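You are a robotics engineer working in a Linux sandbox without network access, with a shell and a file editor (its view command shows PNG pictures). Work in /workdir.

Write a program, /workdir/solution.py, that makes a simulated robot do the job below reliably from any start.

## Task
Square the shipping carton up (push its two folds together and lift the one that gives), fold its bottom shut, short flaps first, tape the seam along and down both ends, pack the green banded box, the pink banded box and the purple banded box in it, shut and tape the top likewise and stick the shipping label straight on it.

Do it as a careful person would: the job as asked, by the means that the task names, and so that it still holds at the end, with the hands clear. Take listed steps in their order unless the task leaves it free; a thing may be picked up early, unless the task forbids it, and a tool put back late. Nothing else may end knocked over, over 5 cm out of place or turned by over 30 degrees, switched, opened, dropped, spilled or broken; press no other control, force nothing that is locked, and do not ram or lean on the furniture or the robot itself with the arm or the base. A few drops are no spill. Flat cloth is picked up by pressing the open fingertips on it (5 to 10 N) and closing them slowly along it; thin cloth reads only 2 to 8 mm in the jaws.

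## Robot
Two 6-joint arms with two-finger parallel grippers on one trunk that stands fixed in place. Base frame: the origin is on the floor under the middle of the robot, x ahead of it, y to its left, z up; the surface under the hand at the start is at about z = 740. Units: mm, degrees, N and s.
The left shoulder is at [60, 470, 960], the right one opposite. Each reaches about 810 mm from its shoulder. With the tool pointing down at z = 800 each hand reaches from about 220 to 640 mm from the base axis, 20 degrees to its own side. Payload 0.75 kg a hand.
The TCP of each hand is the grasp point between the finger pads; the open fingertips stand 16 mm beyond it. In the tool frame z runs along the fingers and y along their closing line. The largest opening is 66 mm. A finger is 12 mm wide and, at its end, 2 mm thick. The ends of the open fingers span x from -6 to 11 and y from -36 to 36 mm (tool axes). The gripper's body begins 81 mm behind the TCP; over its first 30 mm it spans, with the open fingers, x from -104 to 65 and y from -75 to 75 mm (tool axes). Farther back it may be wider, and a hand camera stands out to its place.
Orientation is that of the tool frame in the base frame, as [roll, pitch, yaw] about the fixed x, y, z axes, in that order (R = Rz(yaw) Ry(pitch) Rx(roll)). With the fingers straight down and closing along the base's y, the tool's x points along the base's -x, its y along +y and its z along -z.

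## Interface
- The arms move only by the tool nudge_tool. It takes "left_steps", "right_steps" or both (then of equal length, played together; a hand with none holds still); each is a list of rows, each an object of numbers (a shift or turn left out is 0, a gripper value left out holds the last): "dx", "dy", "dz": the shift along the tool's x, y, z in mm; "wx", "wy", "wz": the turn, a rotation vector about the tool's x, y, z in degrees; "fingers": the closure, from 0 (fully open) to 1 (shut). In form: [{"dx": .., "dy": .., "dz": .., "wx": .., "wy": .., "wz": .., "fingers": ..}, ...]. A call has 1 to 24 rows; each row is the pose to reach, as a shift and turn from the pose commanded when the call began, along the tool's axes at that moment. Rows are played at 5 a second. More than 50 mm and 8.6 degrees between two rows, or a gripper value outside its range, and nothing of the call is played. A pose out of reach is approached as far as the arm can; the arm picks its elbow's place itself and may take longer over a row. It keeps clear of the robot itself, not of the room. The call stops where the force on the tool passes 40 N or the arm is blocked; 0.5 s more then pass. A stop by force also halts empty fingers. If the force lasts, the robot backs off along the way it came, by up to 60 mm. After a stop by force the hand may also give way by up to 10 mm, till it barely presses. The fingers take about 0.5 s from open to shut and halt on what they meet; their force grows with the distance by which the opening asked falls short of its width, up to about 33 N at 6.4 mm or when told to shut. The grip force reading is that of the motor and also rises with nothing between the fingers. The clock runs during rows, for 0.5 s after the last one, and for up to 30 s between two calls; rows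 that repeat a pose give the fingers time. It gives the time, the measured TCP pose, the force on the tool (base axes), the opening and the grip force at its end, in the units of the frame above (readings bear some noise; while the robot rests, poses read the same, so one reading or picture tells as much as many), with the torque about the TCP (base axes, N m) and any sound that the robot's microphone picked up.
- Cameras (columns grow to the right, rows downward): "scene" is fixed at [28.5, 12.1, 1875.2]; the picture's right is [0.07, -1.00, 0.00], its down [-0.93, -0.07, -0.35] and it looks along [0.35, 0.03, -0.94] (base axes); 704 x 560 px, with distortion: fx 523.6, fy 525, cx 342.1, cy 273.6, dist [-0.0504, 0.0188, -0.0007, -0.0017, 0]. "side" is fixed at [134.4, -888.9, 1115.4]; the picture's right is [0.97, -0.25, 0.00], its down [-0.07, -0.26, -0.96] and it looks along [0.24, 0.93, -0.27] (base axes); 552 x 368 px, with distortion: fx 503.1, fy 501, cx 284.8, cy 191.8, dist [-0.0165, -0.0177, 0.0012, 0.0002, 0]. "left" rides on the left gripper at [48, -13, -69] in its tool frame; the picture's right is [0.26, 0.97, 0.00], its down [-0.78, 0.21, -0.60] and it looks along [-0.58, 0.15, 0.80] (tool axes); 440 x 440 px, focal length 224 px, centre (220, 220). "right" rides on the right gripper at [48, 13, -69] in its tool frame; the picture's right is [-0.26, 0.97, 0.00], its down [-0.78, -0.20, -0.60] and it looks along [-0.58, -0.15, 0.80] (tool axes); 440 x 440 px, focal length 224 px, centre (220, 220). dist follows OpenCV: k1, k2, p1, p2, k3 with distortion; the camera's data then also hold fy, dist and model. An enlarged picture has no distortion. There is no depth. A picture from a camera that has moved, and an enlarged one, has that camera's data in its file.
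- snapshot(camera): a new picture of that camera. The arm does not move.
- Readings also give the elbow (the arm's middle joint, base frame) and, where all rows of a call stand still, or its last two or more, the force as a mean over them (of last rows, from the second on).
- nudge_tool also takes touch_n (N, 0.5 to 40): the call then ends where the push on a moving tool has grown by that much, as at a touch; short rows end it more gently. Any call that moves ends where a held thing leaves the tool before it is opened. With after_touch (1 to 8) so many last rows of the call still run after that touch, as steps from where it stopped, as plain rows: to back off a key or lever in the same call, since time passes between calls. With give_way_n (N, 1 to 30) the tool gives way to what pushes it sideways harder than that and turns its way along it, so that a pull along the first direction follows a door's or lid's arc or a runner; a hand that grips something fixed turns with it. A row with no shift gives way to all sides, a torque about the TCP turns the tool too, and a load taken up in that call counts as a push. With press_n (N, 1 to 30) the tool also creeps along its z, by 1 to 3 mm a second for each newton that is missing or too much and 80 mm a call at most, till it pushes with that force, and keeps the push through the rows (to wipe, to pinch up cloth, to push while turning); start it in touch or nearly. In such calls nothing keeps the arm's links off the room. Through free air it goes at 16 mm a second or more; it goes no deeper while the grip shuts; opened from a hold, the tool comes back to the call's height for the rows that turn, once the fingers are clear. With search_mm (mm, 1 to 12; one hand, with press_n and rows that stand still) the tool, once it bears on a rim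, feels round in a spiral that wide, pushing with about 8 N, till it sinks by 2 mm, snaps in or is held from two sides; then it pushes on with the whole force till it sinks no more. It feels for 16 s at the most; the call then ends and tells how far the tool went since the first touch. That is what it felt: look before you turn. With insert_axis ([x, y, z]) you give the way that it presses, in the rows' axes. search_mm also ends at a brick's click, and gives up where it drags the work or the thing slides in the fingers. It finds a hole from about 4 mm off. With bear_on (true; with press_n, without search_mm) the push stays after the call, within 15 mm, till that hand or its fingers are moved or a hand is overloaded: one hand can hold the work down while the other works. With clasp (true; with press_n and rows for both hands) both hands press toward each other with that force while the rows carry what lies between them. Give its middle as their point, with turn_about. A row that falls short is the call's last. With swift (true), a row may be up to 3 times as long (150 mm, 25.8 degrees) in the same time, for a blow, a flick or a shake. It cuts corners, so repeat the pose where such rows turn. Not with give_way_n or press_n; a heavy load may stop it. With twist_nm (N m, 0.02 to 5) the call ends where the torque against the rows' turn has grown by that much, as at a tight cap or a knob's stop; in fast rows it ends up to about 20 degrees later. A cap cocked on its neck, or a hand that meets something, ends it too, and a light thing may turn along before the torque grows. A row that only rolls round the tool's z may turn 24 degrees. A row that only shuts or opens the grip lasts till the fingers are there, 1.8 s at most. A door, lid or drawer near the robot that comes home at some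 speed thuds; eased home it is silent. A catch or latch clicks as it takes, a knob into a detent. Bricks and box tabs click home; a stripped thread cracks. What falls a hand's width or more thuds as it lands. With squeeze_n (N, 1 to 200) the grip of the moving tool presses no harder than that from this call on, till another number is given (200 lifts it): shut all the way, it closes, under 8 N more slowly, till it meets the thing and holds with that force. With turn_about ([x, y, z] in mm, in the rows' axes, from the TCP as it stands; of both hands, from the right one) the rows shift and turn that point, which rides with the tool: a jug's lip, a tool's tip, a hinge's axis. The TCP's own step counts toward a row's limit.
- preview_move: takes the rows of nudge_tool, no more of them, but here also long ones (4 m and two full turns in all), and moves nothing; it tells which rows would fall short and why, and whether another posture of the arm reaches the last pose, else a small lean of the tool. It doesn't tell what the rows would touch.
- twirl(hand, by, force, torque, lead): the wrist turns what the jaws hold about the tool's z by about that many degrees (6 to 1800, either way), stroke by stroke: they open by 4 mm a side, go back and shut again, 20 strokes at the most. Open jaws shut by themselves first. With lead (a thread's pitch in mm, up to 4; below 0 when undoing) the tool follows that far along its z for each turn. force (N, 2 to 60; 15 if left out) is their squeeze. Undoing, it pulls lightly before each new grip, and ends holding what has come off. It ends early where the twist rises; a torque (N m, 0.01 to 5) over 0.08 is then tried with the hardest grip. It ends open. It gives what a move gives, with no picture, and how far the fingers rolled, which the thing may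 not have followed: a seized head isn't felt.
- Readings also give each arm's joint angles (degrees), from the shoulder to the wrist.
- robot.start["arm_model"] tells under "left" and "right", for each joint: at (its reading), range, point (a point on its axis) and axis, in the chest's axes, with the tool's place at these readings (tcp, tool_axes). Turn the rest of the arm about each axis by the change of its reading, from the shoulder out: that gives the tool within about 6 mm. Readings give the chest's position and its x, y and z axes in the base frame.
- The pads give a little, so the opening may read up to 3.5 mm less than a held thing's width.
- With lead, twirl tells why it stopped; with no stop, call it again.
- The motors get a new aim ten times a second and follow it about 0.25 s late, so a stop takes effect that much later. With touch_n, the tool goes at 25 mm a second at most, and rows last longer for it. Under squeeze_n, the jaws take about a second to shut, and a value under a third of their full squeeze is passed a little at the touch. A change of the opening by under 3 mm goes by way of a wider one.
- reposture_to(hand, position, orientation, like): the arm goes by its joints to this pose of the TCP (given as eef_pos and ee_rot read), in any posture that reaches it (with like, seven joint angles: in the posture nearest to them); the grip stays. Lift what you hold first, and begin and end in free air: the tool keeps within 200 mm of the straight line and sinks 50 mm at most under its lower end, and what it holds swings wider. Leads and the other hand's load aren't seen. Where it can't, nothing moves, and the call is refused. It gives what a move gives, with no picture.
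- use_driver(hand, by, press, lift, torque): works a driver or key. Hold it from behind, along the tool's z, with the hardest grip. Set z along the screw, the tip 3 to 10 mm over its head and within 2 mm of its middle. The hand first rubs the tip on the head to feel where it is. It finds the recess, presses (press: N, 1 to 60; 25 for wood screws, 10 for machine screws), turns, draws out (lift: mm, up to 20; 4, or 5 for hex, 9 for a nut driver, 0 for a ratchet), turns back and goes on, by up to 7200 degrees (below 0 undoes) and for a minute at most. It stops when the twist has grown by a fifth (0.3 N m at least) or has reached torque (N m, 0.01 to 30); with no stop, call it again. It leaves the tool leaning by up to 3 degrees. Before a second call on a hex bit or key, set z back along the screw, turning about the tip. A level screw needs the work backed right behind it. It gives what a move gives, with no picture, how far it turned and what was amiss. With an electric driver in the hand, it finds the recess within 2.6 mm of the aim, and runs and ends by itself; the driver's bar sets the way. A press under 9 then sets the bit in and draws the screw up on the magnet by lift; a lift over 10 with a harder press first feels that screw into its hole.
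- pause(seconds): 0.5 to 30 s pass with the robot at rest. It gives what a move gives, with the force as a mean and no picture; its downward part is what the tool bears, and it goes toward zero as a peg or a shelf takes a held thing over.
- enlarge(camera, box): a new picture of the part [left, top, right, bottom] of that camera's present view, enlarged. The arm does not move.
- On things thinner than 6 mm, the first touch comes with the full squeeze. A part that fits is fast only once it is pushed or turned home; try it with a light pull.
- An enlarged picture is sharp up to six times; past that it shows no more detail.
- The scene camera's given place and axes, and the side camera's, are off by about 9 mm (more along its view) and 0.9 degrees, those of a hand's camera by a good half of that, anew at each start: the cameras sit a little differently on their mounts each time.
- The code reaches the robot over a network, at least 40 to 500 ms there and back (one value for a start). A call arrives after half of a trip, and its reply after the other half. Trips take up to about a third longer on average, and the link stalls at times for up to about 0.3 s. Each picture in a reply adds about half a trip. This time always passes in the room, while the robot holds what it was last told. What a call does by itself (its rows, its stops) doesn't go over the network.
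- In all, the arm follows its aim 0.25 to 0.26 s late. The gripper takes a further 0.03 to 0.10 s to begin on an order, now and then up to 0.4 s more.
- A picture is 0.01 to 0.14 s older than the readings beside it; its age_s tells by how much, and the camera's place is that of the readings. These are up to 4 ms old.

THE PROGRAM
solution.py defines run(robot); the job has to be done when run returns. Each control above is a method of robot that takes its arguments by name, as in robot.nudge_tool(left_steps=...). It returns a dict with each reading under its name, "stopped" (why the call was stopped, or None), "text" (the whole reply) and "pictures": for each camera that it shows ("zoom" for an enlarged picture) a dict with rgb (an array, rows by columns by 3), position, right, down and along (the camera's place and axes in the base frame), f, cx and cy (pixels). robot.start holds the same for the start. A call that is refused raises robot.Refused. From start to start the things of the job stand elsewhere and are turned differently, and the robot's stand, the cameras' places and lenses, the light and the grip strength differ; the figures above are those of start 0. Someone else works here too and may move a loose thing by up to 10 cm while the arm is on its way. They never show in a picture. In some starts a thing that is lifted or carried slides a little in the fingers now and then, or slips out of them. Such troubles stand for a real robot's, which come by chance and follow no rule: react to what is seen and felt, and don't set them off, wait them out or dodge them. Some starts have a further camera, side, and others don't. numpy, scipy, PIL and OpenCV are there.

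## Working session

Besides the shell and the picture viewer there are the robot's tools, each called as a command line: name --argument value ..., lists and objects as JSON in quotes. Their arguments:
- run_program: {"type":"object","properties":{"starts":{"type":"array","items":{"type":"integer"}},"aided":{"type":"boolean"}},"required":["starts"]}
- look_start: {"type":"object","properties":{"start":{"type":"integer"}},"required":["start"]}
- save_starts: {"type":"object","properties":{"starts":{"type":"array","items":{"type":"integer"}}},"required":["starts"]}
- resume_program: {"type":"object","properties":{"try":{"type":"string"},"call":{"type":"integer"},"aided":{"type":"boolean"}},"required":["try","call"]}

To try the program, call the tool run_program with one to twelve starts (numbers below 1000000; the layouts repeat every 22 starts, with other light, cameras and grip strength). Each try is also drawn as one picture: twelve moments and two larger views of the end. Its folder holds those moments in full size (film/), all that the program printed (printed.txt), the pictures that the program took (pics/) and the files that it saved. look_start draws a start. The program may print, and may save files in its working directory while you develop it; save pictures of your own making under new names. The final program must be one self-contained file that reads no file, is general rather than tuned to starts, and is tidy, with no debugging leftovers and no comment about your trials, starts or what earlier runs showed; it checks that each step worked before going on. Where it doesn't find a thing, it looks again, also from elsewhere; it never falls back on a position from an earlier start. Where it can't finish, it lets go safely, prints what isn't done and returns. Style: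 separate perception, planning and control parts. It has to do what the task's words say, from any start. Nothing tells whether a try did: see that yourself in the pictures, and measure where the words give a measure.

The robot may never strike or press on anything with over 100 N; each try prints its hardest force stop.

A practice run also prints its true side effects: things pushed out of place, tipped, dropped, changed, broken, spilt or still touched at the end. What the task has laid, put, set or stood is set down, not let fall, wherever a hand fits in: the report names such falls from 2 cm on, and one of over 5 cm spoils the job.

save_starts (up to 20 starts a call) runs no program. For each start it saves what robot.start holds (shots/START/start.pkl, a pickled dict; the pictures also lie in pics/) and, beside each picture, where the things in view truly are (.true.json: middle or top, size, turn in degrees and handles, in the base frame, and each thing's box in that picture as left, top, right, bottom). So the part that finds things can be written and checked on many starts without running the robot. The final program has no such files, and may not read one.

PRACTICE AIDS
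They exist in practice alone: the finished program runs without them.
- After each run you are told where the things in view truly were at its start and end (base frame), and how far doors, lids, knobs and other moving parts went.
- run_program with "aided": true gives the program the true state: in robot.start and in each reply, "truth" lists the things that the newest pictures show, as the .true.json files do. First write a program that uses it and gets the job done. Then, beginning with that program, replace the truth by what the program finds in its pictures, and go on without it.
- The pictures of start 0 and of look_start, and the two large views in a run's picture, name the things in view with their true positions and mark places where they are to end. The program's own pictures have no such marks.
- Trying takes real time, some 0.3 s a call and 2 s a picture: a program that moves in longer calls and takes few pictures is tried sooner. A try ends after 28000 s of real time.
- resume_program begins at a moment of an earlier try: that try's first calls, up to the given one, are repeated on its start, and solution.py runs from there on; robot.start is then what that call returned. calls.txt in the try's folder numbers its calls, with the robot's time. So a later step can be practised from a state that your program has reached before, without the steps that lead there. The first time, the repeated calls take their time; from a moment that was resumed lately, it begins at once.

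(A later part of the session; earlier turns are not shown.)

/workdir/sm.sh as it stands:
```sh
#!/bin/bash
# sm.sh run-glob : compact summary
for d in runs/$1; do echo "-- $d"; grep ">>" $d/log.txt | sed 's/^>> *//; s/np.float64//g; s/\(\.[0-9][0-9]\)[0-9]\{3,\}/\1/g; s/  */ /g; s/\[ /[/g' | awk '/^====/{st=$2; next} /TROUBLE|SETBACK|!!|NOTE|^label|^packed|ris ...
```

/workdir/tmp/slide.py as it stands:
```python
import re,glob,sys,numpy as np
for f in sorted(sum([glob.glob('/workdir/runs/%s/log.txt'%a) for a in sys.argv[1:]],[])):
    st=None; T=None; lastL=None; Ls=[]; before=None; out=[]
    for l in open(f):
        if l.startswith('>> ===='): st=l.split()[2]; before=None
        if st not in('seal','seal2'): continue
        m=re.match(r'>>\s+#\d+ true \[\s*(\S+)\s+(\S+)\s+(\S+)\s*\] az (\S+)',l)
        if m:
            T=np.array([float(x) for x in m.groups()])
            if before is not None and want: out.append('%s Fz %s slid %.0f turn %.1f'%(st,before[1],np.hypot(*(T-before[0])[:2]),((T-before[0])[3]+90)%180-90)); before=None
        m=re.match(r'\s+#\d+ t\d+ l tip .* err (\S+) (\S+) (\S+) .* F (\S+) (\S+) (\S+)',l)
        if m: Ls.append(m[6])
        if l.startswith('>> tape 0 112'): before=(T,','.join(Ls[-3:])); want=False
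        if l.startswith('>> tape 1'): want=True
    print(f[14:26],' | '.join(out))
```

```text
truly, at the end (base frame, mm): shipping carton middle [402.0, 38.0, 806.0], turned -36.0 degrees; green banded box middle [424.0, -71.0, 801.0], turned 56.0 degrees; shipping carton inside top [353.0, -30.0, 748.0], turned -36.0 degrees; pink banded box middle [286.0, 21.0, 801.0], turned 56.0 degrees; purple banded box middle [356.0, -35.0, 797.0], turned 54.0 degrees; shipping label middle [330.0, -65.0, 873.0], turned 55.0 degrees; label feeder middle [425.0, -414.0, 783.0], turned -96.0 degrees; shipping carton back top flap middle [333.0, -68.0, 871.0], turned to 89.8 degrees (shut 90.0, open 0.0); shipping carton right top flap middle [420.0, -80.0, 867.0], turned to 89.8 degrees (shut 90.0, open 0.0); red tape gun middle [426.0, -261.0, 775.0], turned -1.0 degrees; tape gun board middle [421.0, -343.0, 743.0], turned -96.0 degrees; shipping carton back wall middle [309.0, -102.0, 806.0], turned to 92.3 degrees (shut 90.0, open 0.0); shipping carton left top flap middle [291.0, 16.0, 867.0], turned to 89.8 degrees (shut 90.0, open 0.0); shipping carton right wall middle [454.0, -103.0, 806.0], turned to 87.7 degrees (shut 90.0, open 0.0); shipping carton front top flap middle [378.0, 4.0, 871.0], turned to 90.1 degrees (shut 90.0, open 0.0); shipping carton left wall middle [256.0, 39.0, 806.0], turned to 87.7 degrees (shut 90.0, open 0.0)
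truly, parts that move: shipping carton back wall turns from 90 (shut) to 0 (open) degrees: 178 at the start, 45 to 178 on the way, 92.3 at the end; shipping carton right wall turns from 90 (shut) to 0 (open) degrees: 2 at the start, 2 to 135 on the way, 87.7 at the end; shipping carton back bottom flap turns from 90 (shut) to 0 (open) degrees: 0 at the start, -0.4 to 90.4 on the way, 90 at the end; shipping carton back top flap turns from 90 (shut) to 0 (open) degrees: 0 at the start, -1.5 to 90.3 on the way, 89.8 at the end; shipping carton right top flap turns from 90 (shut) to 0 (open) degrees: -0 at the start, -0 to 98.9 on the way, 89.8 at the end; shipping carton front bottom flap turns from 90 (shut) to 0 (open) degrees: 0 at the start, -0.5 to 90.3 on the way, 90 at the end; shipping carton left wall turns from 90 (shut) to 0 (open) degrees: 2 at the start, 2 to 135 on the way, 87.7 at the end; shipping carton left bottom flap turns from 90 (shut) to 0 (open) degrees: 0 at the start, 0 to 148.4 on the way, 89.7 at the end

start 118: the program ran to its end; ended at 1063 s after 541 calls; force stops 0; side effects: none; picture: runs/077_start118/film.png
truly, at the start (base frame, mm): shipping carton middle [378.0, 106.0, 742.0], turned -77.0 degrees; green banded box middle [373.0, 530.0, 800.0], turned 168.0 degrees; shipping carton inside top [321.0, 93.0, 826.0], turned -77.0 degrees; pink banded box middle [356.0, 431.0, 800.0], turned 170.0 degrees; purple banded box middle [339.0, 333.0, 800.0], turned 172.0 degrees; shipping label middle [399.0, -409.0, 821.0], turned -91.0 degrees; shipping carton back bottom flap middle [311.0, -78.0, 751.0], turned to -0.0 degrees (shut 90.0, open 0.0); shipping carton front bottom flap middle [274.0,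 82.0, 742.0], turned to 0.0 degrees (shut 90.0, open 0.0); shipping carton left bottom flap middle [269.0, 120.0, 749.0], turned to 0.0 degrees (shut 90.0, open 0.0); shipping carton right bottom flap middle [323.0, -114.0, 745.0], turned to 0.4 degrees (shut 90.0, open 0.0); shipping carton back wall middle [415.0, -54.0, 751.0], turned to 178.0 degrees (shut 90.0, open 0.0); shipping carton left wall middle [369.0, 143.0, 749.0], turned to 2.0 degrees (shut 90.0, open 0.0); shipping carton back top flap middle [519.0, -30.0, 751.0], turned to 0.0 degrees (shut 90.0, open 0.0); shipping carton front top flap middle [481.0, 130.0, 742.0], turned to 0.0 degrees (shut 90.0, open 0.0); shipping carton left top flap middle [469.0, 166.0, 749.0], turned to 0.0 degrees (shut 90.0, open 0.0); goods board middle [356.0, 431.0, 743.0], turned 170.0 degrees
truly, at the end (base frame, mm): shipping carton middle [399.0, 34.0, 806.0], turned -32.0 degrees; green banded box middle [425.0, -72.0, 801.0], turned -122.0 degrees; shipping carton inside top [354.0, -37.0, 748.0], turned -32.0 degrees; pink banded box middle [279.0, 8.0, 801.0], turned -124.0 degrees; purple banded box middle [351.0, -34.0, 797.0], turned -121.0 degrees; shipping label middle [325.0, -69.0, 873.0], turned 59.0 degrees; label feeder middle [426.0, -410.0, 783.0], turned -91.0 degrees; shipping carton back top flap middle [327.0, -71.0, 871.0], turned to 90.0 degrees (shut 90.0, open 0.0); red tape gun middle [406.0, -253.0, 775.0], turned 6.0 degrees; shipping carton right top flap middle [420.0, -78.0, 867.0], turned to 89.8 degrees (shut 90.0, open 0.0); tape gun board middle [416.0, -339.0, 743.0], turned -91.0 degrees; shipping carton back wall middle [305.0, -106.0, 806.0], turned to 88.5 degrees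 (shut 90.0, open 0.0); goods board middle [356.0, 431.0, 743.0], turned 170.0 degrees; shipping carton left top flap middle [284.0, 6.0, 867.0], turned to 89.8 degrees (shut 90.0, open 0.0); shipping carton front top flap middle [377.0, -2.0, 871.0], turned to 90.1 degrees (shut 90.0, open 0.0); shipping carton right wall middle [455.0, -102.0, 806.0], turned to 91.5 degrees (shut 90.0, open 0.0)
truly, parts that move: shipping carton back bottom flap turns from 90 (shut) to 0 (open) degrees: -0 at the start, -0.1 to 90.4 on the way, 90 at the end; shipping carton front bottom flap turns from 90 (shut) to 0 (open) degrees: 0 at the start, 0 to 90.4 on the way, 90 at the end; shipping carton left bottom flap turns from 90 (shut) to 0 (open) degrees: 0 at the start, 0 to 151.1 on the way, 89.7 at the end; shipping carton right bottom flap turns from 90 (shut) to 0 (open) degrees: 0.4 at the start, 0.4 to 149.5 on the way, 89.7 at the end; shipping carton back wall turns from 90 (shut) to 0 (open) degrees: 178 at the start, 45 to 178 on the way, 88.5 at the end; shipping carton left wall turns from 90 (shut) to 0 (open) degrees: 2 at the start, 2 to 135 on the way, 91.5 at the end; shipping carton back top flap turns from 90 (shut) to 0 (open) degrees: 0 at the start, -1.5 to 90.3 on the way, 90 at the end; shipping carton front top flap turns from 90 (shut) to 0 (open) degrees: 0 at the start, -0.7 to 90.3 on the way, 90.1 at the end

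start 119: the program ran to its end; ended at 1166 s after 555 calls; force stops 0; side effects: none; picture: runs/077_start119/film.png
truly, at the start (base frame, mm): shipping carton middle [378.0, 113.0, 742.0], turned -90.0 degrees; green banded box middle [452.0, 533.0, 800.0], turned 173.0 degrees; shipping carton inside top [319.0, 113.0, 826.0], turned -90.0 degrees; pink banded box middle [443.0, 434.0, 800.0], turned 175.0 degrees; purple banded box middle [434.0, 334.0, 800.0], turned 177.0 degrees; shipping label middle [413.0, -417.0, 821.0], turned -90.0 degrees; shipping carton back wall middle [378.0, -52.0, 751.0], turned to 178.0 degrees (shut 90.0, open 0.0); shipping carton back bottom flap middle [271.0, -52.0, 751.0], turned to 0.0 degrees (shut 90.0, open 0.0); shipping carton right wall middle [378.0, -90.0, 745.0], turned to 2.0 degrees (shut 90.0, open 0.0); shipping carton right bottom flap middle [275.0, -90.0, 745.0], turned to -0.0 degrees (shut 90.0, open 0.0); shipping carton back top flap middle [485.0, -52.0, 751.0], turned to 0.0 degrees (shut 90.0, open 0.0); shipping carton front bottom flap middle [271.0, 113.0, 742.0], turned to 0.0 degrees (shut 90.0, open 0.0); shipping carton left wall middle [378.0, 150.0, 749.0], turned to 2.0 degrees (shut 90.0, open 0.0); shipping carton left bottom flap middle [275.0, 151.0, 749.0], turned to 0.0 degrees (shut 90.0, open 0.0); shipping carton front top flap middle [485.0, 113.0, 742.0], turned to 0.0 degrees (shut 90.0, open 0.0); shipping carton left top flap middle [481.0, 150.0, 749.0], turned to 0.0 degrees (shut 90.0, open 0.0)
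truly, at the end (base frame, mm): shipping carton middle [396.0, 42.0, 806.0], turned -31.0 degrees; green banded box middle [421.0, -70.0, 801.0], turned -121.0 degrees; shipping carton inside top [352.0, -30.0, 748.0], turned -31.0 degrees; pink banded box middle [276.0, 17.0, 801.0], turned -123.0 degrees; purple banded box middle [348.0, -26.0, 797.0], turned -121.0 degrees; shipping label middle [328.0, -62.0, 873.0], turned 59.0 degrees; shipping carton back top flap middle [328.0, -64.0, 871.0], turned to 90.0 degrees (shut 90.0, open 0.0); label feeder middle [441.0, -417.0, 783.0], turned -90.0 degrees; red tape gun middle [417.0, -268.0, 775.0], turned 5.0 degrees; shipping carton right top flap middle [420.0, -70.0, 867.0], turned to 89.8 degrees (shut 90.0, open 0.0); shipping carton back wall middle [306.0, -100.0, 806.0], turned to 89.0 degrees (shut 90.0, open 0.0); tape gun board middle [430.0, -347.0, 743.0], turned -90.0 degrees; shipping carton left top flap middle [282.0, 12.0, 867.0], turned to 89.8 degrees (shut 90.0, open 0.0); goods board middle [443.0, 434.0, 743.0], turned 175.0 degrees; shipping carton right wall middle [455.0, -92.0, 806.0], turned to 91.0 degrees (shut 90.0, open 0.0); shipping carton front top flap middle [374.0, 7.0, 871.0], turned to 90.1 degrees (shut 90.0, open 0.0)
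truly, parts that move: shipping carton back wall turns from 90 (shut) to 0 (open) degrees: 178 at the start, 45 to 178 on the way, 89 at the end; shipping carton back bottom flap turns from 90 (shut) to 0 (open) degrees: 0 at the start, 0 to 90.4 on the way, 90 at the end; shipping carton right wall turns from 90 (shut) to 0 (open) degrees: 2 at the start, 2 to 135 on the way, 91 at the end; shipping carton right bottom flap turns from 90 (shut) to 0 (open) degrees: -0 at the start, -0 to 154.9 on the way, 89.7 at the end; shipping carton back top flap turns from 90 (shut) to 0 (open) degrees: 0 at the start, -1.5 to 90.3 on the way, 90 at the end; shipping carton front bottom flap turns from 90 (shut) to 0 (open) degrees: 0 at the start, 0 to 90.5 on the way, 90 at the end; shipping carton left wall turns from 90 (shut) to 0 (open) degrees: 2 at the start, 2 to 135 on the way, 91 at the end; shipping carton left bottom flap turns from 90 (shut) to 0 (open) degrees: 0 at the start, 0 to 150 on the way, 89.7 at the end

start 120: the program ran to its end; ended at 1260 s after 638 calls; force stops 3, the hardest at 40 N; side effects: none; picture: runs/077_start120/film.png
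truly, at the start (base frame, mm): shipping carton middle [441.0, 162.0, 742.0], turned -114.0 degrees; green banded box middle [584.0, 498.0, 800.0], turned 110.0 degrees; shipping carton inside top [388.0, 186.0, 826.0], turned -114.0 degrees; pink banded box middle [491.0, 460.0, 800.0], turned 112.0 degrees; purple banded box middle [399.0, 422.0, 800.0], turned 114.0 degrees; shipping label middle [412.0, -404.0, 821.0], turned -77.0 degrees; shipping carton back wall middle [373.0, 12.0, 751.0], turned to 178.0 degrees (shut 90.0, open 0.0); shipping carton back bottom flap middle [276.0, 56.0, 751.0], turned to 0.0 degrees (shut 90.0, open 0.0); shipping carton back top flap middle [470.0, -33.0, 751.0], turned to 0.0 degrees (shut 90.0, open 0.0); shipping carton right top flap middle [451.0, -65.0, 745.0], turned to -0.0 degrees (shut 90.0, open 0.0); shipping carton front bottom flap middle [344.0, 206.0, 742.0], turned to 0.0 degrees (shut 90.0, open 0.0); red tape gun middle [378.0, -266.0, 775.0], turned 18.0 degrees; shipping carton left wall middle [457.0, 196.0, 749.0], turned to 2.0 degrees (shut 90.0, open 0.0); shipping carton front top flap middle [538.0, 118.0, 742.0], turned to 0.0 degrees (shut 90.0, open 0.0); shipping carton left bottom flap middle [363.0, 238.0, 749.0], turned to 0.0 degrees (shut 90.0, open 0.0); shipping carton left top flap middle [550.0, 153.0, 749.0], turned to 0.0 degrees (shut 90.0, open 0.0)
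truly, at the end (base frame, mm): shipping carton middle [395.0, 39.0, 806.0], turned -36.0 degrees; green banded box middle [413.0, -73.0, 801.0], turned -123.0 degrees; pink banded box middle [278.0, 19.0, 801.0], turned -125.0 degrees; purple banded box middle [347.0, -34.0, 797.0], turned -125.0 degrees; shipping label middle [325.0, -62.0, 873.0], turned 54.0 degrees; shipping carton back top flap middle [326.0, -67.0, 871.0], turned to 89.9 degrees (shut 90.0, open 0.0); label feeder middle [437.0, -398.0, 783.0], turned -77.0 degrees; red tape gun middle [398.0, -263.0, 775.0], turned 6.0 degrees; shipping carton right top flap middle [413.0, -79.0, 867.0], turned to 89.8 degrees (shut 90.0, open 0.0); tape gun board middle [411.0, -332.0, 743.0], turned -77.0 degrees; shipping carton back wall middle [302.0, -101.0, 806.0], turned to 92.3 degrees (shut 90.0, open 0.0); shipping carton left top flap middle [284.0, 17.0, 867.0], turned to 89.8 degrees (shut 90.0, open 0.0); shipping carton front top flap middle [371.0, 5.0, 871.0], turned to 90.1 degrees (shut 90.0, open 0.0); shipping carton right wall middle [448.0, -102.0, 806.0], turned to 87.7 degrees (shut 90.0, open 0.0); shipping carton left wall middle [249.0, 40.0, 806.0], turned to 87.7 degrees (shut 90.0, open 0.0); goods board middle [491.0, 460.0, 743.0], turned 112.0 degrees
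truly, parts that move: shipping carton back wall turns from 90 (shut) to 0 (open) degrees: 178 at the start, 45 to 178 on the way, 92.3 at the end; shipping carton back bottom flap turns from 90 (shut) to 0 (open) degrees: 0 at the start, -1.5 to 90.3 on the way, 90 at the end; shipping carton back top flap turns from 90 (shut) to 0 (open) degrees: 0 at the start, -1.6 to 90.3 on the way, 89.9 at the end; shipping carton right top flap turns from 90 (shut) to 0 (open) degrees: -0 at the start, -0.1 to 98.7 on the way, 89.8 at the end; shipping carton front bottom flap turns from 90 (shut) to 0 (open) degrees: 0 at the start, -1.5 to 90.4 on the way, 90 at the end; shipping carton left wall turns from 90 (shut) to 0 (open) degrees: 2 at the start, 2 to 135 on the way, 87.7 at the end; shipping carton front top flap turns from 90 (shut) to 0 (open) degrees: 0 at the start, -1.5 to 90.3 on the way, 90.1 at the end; shipping carton left bottom flap turns from 90 (shut) to 0 (open) degrees: 0 at the start, 0 to 157.4 on the way, 89.7 at the end
Setback: the right arm cannot reach [ 500. -127.  977.]

start 121: the program ran to its end; ended at 1195 s after 541 calls; force stops 0; side effects: none; picture: runs/077_start121/film.png
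truly, at the start (base frame, mm): shipping carton middle [438.0, 74.0, 742.0], turned -87.0 degrees; green banded box middle [592.0, 386.0, 800.0], turned 57.0 degrees; shipping carton inside top [379.0, 71.0, 826.0], turned -87.0 degrees; pink banded box middle [506.0, 438.0, 800.0], turned 59.0 degrees; purple banded box middle [420.0, 489.0, 800.0], turned 61.0 degrees; shipping label middle [413.0, -422.0, 821.0], turned -88.0 degrees; shipping carton back bottom flap middle [340.0, -97.0, 752.0], turned to 0.0 degrees (shut 90.0, open 0.0); shipping carton front bottom flap middle [331.0, 68.0, 742.0], turned to 0.0 degrees (shut 90.0, open 0.0); shipping carton left bottom flap middle [333.0, 106.0, 749.0], turned to 0.0 degrees (shut 90.0, open 0.0); shipping carton right bottom flap middle [346.0, -134.0, 745.0], turned to 0.0 degrees (shut 90.0, open 0.0); shipping carton back wall middle [447.0, -91.0, 752.0], turned to 178.0 degrees (shut 90.0, open 0.0); shipping carton left wall middle [435.0, 111.0, 749.0], turned to 2.0 degrees (shut 90.0, open 0.0); goods board middle [506.0, 438.0, 743.0], turned 59.0 degrees; shipping carton back top flap middle [553.0, -85.0, 752.0], turned to 0.0 degrees (shut 90.0, open 0.0); shipping carton front top flap middle [544.0, 80.0, 742.0], turned to 0.0 degrees (shut 90.0, open 0.0); shipping carton left top flap middle [538.0, 117.0, 749.0], turned to 0.0 degrees (shut 90.0, open 0.0)
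truly, at the end (base frame, mm): shipping carton middle [407.0, 44.0, 806.0], turned -32.0 degrees; green banded box middle [436.0, -69.0, 801.0], turned 58.0 degrees; shipping carton inside top [363.0, -27.0, 748.0], turned -32.0 degrees; pink banded box middle [291.0, 22.0, 801.0], turned 58.0 degrees; purple banded box middle [363.0, -25.0, 797.0], turned 59.0 degrees; shipping label middle [340.0, -62.0, 873.0], turned 58.0 degrees; shipping carton back top flap middle [340.0, -63.0, 871.0], turned to 90.0 degrees (shut 90.0, open 0.0); red tape gun middle [409.0, -273.0, 775.0], turned 8.0 degrees; label feeder middle [441.0, -421.0, 783.0], turned -88.0 degrees; shipping carton right top flap middle [431.0, -69.0, 867.0], turned to 89.8 degrees (shut 90.0, open 0.0); shipping carton back wall middle [317.0, -98.0, 806.0], turned to 89.6 degrees (shut 90.0, open 0.0); tape gun board middle [427.0, -352.0, 743.0], turned -88.0 degrees; shipping carton left top flap middle [294.0, 15.0, 867.0], turned to 89.8 degrees (shut 90.0, open 0.0); shipping carton front top flap middle [385.0, 9.0, 871.0], turned to 90.1 degrees (shut 90.0, open 0.0); shipping carton right wall middle [466.0, -91.0, 806.0], turned to 90.4 degrees (shut 90.0, open 0.0); shipping carton left wall middle [259.0, 37.0, 806.0], turned to 90.4 degrees (shut 90.0, open 0.0)
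truly, parts that move: shipping carton back bottom flap turns from 90 (shut) to 0 (open) degrees: 0 at the start, -1.4 to 90.6 on the way, 90 at the end; shipping carton front bottom flap turns from 90 (shut) to 0 (open) degrees: 0 at the start, -1.5 to 90.5 on the way, 90 at the end; shipping carton left bottom flap turns from 90 (shut) to 0 (open) degrees: 0 at the start, 0 to 151.3 on the way, 89.7 at the end; shipping carton right bottom flap turns from 90 (shut) to 0 (open) degrees: 0 at the start, 0 to 149.7 on the way, 89.7 at the end; shipping carton back wall turns from 90 (shut) to 0 (open) degrees: 178 at the start, 45 to 178 on the way, 89.6 at the end; shipping carton left wall turns from 90 (shut) to 0 (open) degrees: 2 at the start, 2 to 135 on the way, 90.4 at the end; shipping carton back top flap turns from 90 (shut) to 0 (open) degrees: 0 at the start, -1.5 to 90.3 on the way, 90 at the end; shipping carton front top flap turns from 90 (shut) to 0 (open) degrees: 0 at the start, -1.4 to 90.3 on the way, 90.1 at the end
Setback: it slipped out of the fingers

start 122: the program ran to its end; ended at 1236 s after 567 calls; force stops 0; side effects: none; picture: runs/077_start122/film.png
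truly, at the start (base frame, mm): shipping carton middle [444.0, 110.0, 742.0], turned -97.0 degrees; green banded box middle [432.0, 533.0, 800.0], turned -153.0 degrees; shipping carton inside top [385.0, 117.0, 826.0], turned -97.0 degrees; pink banded box middle [481.0, 446.0, 800.0], turned -151.0 degrees; purple banded box middle [530.0, 358.0, 800.0], turned -149.0 degrees; shipping label middle [417.0, -422.0, 821.0], turned -91.0 degrees; shipping carton back bottom flap middle [319.0, -41.0, 751.0], turned to 0.0 degrees (shut 90.0, open 0.0); shipping carton right bottom flap middle [318.0, -79.0, 745.0], turned to -0.0 degrees (shut 90.0, open 0.0); shipping carton front bottom flap middle [338.0, 123.0, 742.0], turned to 0.0 degrees (shut 90.0, open 0.0); shipping carton left bottom flap middle [346.0, 160.0, 749.0], turned to 0.0 degrees (shut 90.0, open 0.0); shipping carton back wall middle [425.0, -53.0, 751.0], turned to 178.0 degrees (shut 90.0, open 0.0); shipping carton right wall middle [420.0, -91.0, 745.0], turned to 2.0 degrees (shut 90.0, open 0.0); shipping carton left wall middle [448.0, 148.0, 749.0], turned to 2.0 degrees (shut 90.0, open 0.0); shipping carton back top flap middle [531.0, -66.0, 751.0], turned to 0.0 degrees (shut 90.0, open 0.0); goods board middle [481.0, 446.0, 743.0], turned -151.0 degrees; shipping carton front top flap middle [550.0, 98.0, 742.0], turned to 0.0 degrees (shut 90.0, open 0.0)
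truly, at the end (base frame, mm): shipping carton middle [395.0, 41.0, 806.0], turned -34.0 degrees; green banded box middle [416.0, -65.0, 801.0], turned -122.0 degrees; shipping carton inside top [348.0, -29.0, 748.0], turned -34.0 degrees; pink banded box middle [278.0, 22.0, 801.0], turned -122.0 degrees; purple banded box middle [345.0, -30.0, 797.0], turned -124.0 degrees; shipping label middle [325.0, -63.0, 873.0], turned 57.0 degrees; shipping carton back top flap middle [328.0, -66.0, 871.0], turned to 89.8 degrees (shut 90.0, open 0.0); shipping carton right top flap middle [416.0, -75.0, 867.0], turned to 89.8 degrees (shut 90.0, open 0.0); label feeder middle [443.0, -422.0, 783.0], turned -91.0 degrees; red tape gun middle [424.0, -269.0, 775.0], turned 4.0 degrees; shipping carton back wall middle [305.0, -101.0, 806.0], turned to 91.3 degrees (shut 90.0, open 0.0); tape gun board middle [433.0, -352.0, 743.0], turned -91.0 degrees; shipping carton left top flap middle [284.0, 15.0, 867.0], turned to 89.8 degrees (shut 90.0, open 0.0); shipping carton front top flap middle [372.0, 7.0, 871.0], turned to 90.1 degrees (shut 90.0, open 0.0); shipping carton right wall middle [451.0, -97.0, 806.0], turned to 88.7 degrees (shut 90.0, open 0.0); goods board middle [481.0, 446.0, 743.0], turned -151.0 degrees
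truly, parts that move: shipping carton back bottom flap turns from 90 (shut) to 0 (open) degrees: 0 at the start, -1.5 to 90.4 on the way, 90 at the end; shipping carton right bottom flap turns from 90 (shut) to 0 (open) degrees: -0 at the start, -0 to 145.2 on the way, 89.7 at the end; shipping carton front bottom flap turns from 90 (shut) to 0 (open) degrees: 0 at the start, -1.5 to 90.4 on the way, 90 at the end; shipping carton left bottom flap turns from 90 (shut) to 0 (open) degrees: 0 at the start, 0 to 150.6 on the way, 89.7 at the end; shipping carton back wall turns from 90 (shut) to 0 (open) degrees: 178 at the start, 45 to 178 on the way, 91.3 at the end; shipping carton right wall turns from 90 (shut) to 0 (open) degrees: 2 at the start, 2 to 135 on the way, 88.7 at the end; shipping carton left wall turns from 90 (shut) to 0 (open) degrees: 2 at the start, 2 to 135 on the way, 88.7 at the end; shipping carton back top flap turns from 90 (shut) to 0 (open) degrees: 0 at the start, -1.5 to 90.3 on the way, 89.8 at the end
Setback: it slipped out of the fingers

start 123: the program ran to its end; ended at 1057 s after 542 calls; force stops 0; side effects: none; picture: runs/077_start123/film.png
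truly, at the start (base frame, mm): shipping carton middle [431.0, 100.0, 742.0], turned -100.0 degrees; green banded box middle [519.0, 539.0, 800.0], turned 147.0 degrees; shipping carton inside top [373.0, 110.0, 826.0], turned -100.0 degrees; pink banded box middle [468.0, 452.0, 800.0], turned 149.0 degrees; purple banded box middle [417.0, 366.0, 800.0], turned 151.0 degrees; shipping label middle [390.0, -401.0, 821.0], turned -96.0 degrees; shipping carton back bottom flap middle [296.0, -44.0, 752.0], turned to 0.0 degrees (shut 90.0, open 0.0); shipping carton back wall middle [401.0, -63.0, 752.0], turned to 178.0 degrees (shut 90.0, open 0.0); shipping carton right bottom flap middle [294.0, -82.0, 745.0], turned to -0.0 degrees (shut 90.0, open 0.0); shipping carton right wall middle [395.0, -100.0, 745.0], turned to 2.0 degrees (shut 90.0, open 0.0); shipping carton front bottom flap middle [326.0, 118.0, 742.0], turned to 0.0 degrees (shut 90.0, open 0.0); goods board middle [468.0, 452.0, 743.0], turned 149.0 degrees; shipping carton back top flap middle [506.0, -82.0, 752.0], turned to 0.0 degrees (shut 90.0, open 0.0); shipping carton left bottom flap middle [336.0, 155.0, 749.0], turned to 0.0 degrees (shut 90.0, open 0.0); shipping carton left wall middle [437.0, 137.0, 749.0], turned to 2.0 degrees (shut 90.0, open 0.0); shipping carton front top flap middle [535.0, 81.0, 742.0], turned to 0.0 degrees (shut 90.0, open 0.0)
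truly, at the end (base frame, mm): shipping carton middle [396.0, 44.0, 806.0], turned -34.0 degrees; green banded box middle [426.0, -69.0, 801.0], turned -122.0 degrees; shipping carton inside top [349.0, -26.0, 748.0], turned -34.0 degrees; pink banded box middle [279.0, 24.0, 801.0], turned -122.0 degrees; purple banded box middle [346.0, -23.0, 797.0], turned -124.0 degrees; shipping label middle [328.0, -60.0, 873.0], turned 55.0 degrees; label feeder middle [416.0, -404.0, 783.0], turned -96.0 degrees; shipping carton back top flap middle [330.0, -64.0, 871.0], turned to 90.0 degrees (shut 90.0, open 0.0); red tape gun middle [406.0, -253.0, 775.0], turned 0.0 degrees; shipping carton right top flap middle [417.0, -73.0, 867.0], turned to 89.8 degrees (shut 90.0, open 0.0); shipping carton back wall middle [307.0, -99.0, 806.0], turned to 92.2 degrees (shut 90.0, open 0.0); tape gun board middle [412.0, -333.0, 743.0], turned -96.0 degrees; shipping carton left top flap middle [286.0, 19.0, 867.0], turned to 89.8 degrees (shut 90.0, open 0.0); shipping carton right wall middle [452.0, -95.0, 806.0], turned to 87.8 degrees (shut 90.0, open 0.0); shipping carton front top flap middle [373.0, 10.0, 871.0], turned to 90.1 degrees (shut 90.0, open 0.0); goods board middle [468.0, 452.0, 743.0], turned 149.0 degrees
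truly, parts that move: shipping carton back bottom flap turns from 90 (shut) to 0 (open) degrees: 0 at the start, -0.1 to 90.4 on the way, 90 at the end; shipping carton back wall turns from 90 (shut) to 0 (open) degrees: 178 at the start, 45 to 178 on the way, 92.2 at the end; shipping carton right bottom flap turns from 90 (shut) to 0 (open) degrees: -0 at the start, -0 to 151 on the way, 89.7 at the end; shipping carton right wall turns from 90 (shut) to 0 (open) degrees: 2 at the start, 2 to 135 on the way, 87.8 at the end; shipping carton front bottom flap turns from 90 (shut) to 0 (open) degrees: 0 at the start, -0.2 to 90.3 on the way, 90 at the end; shipping carton back top flap turns from 90 (shut) to 0 (open) degrees: 0 at the start, -1.5 to 90.3 on the way, 90 at the end; shipping carton left bottom flap turns from 90 (shut) to 0 (open) degrees: 0 at the start, 0 to 151.1 on the way, 89.7 at the end; shipping carton left wall turns from 90 (shut) to 0 (open) degrees: 2 at the start, 2 to 135 on the way, 87.8 at the end
```

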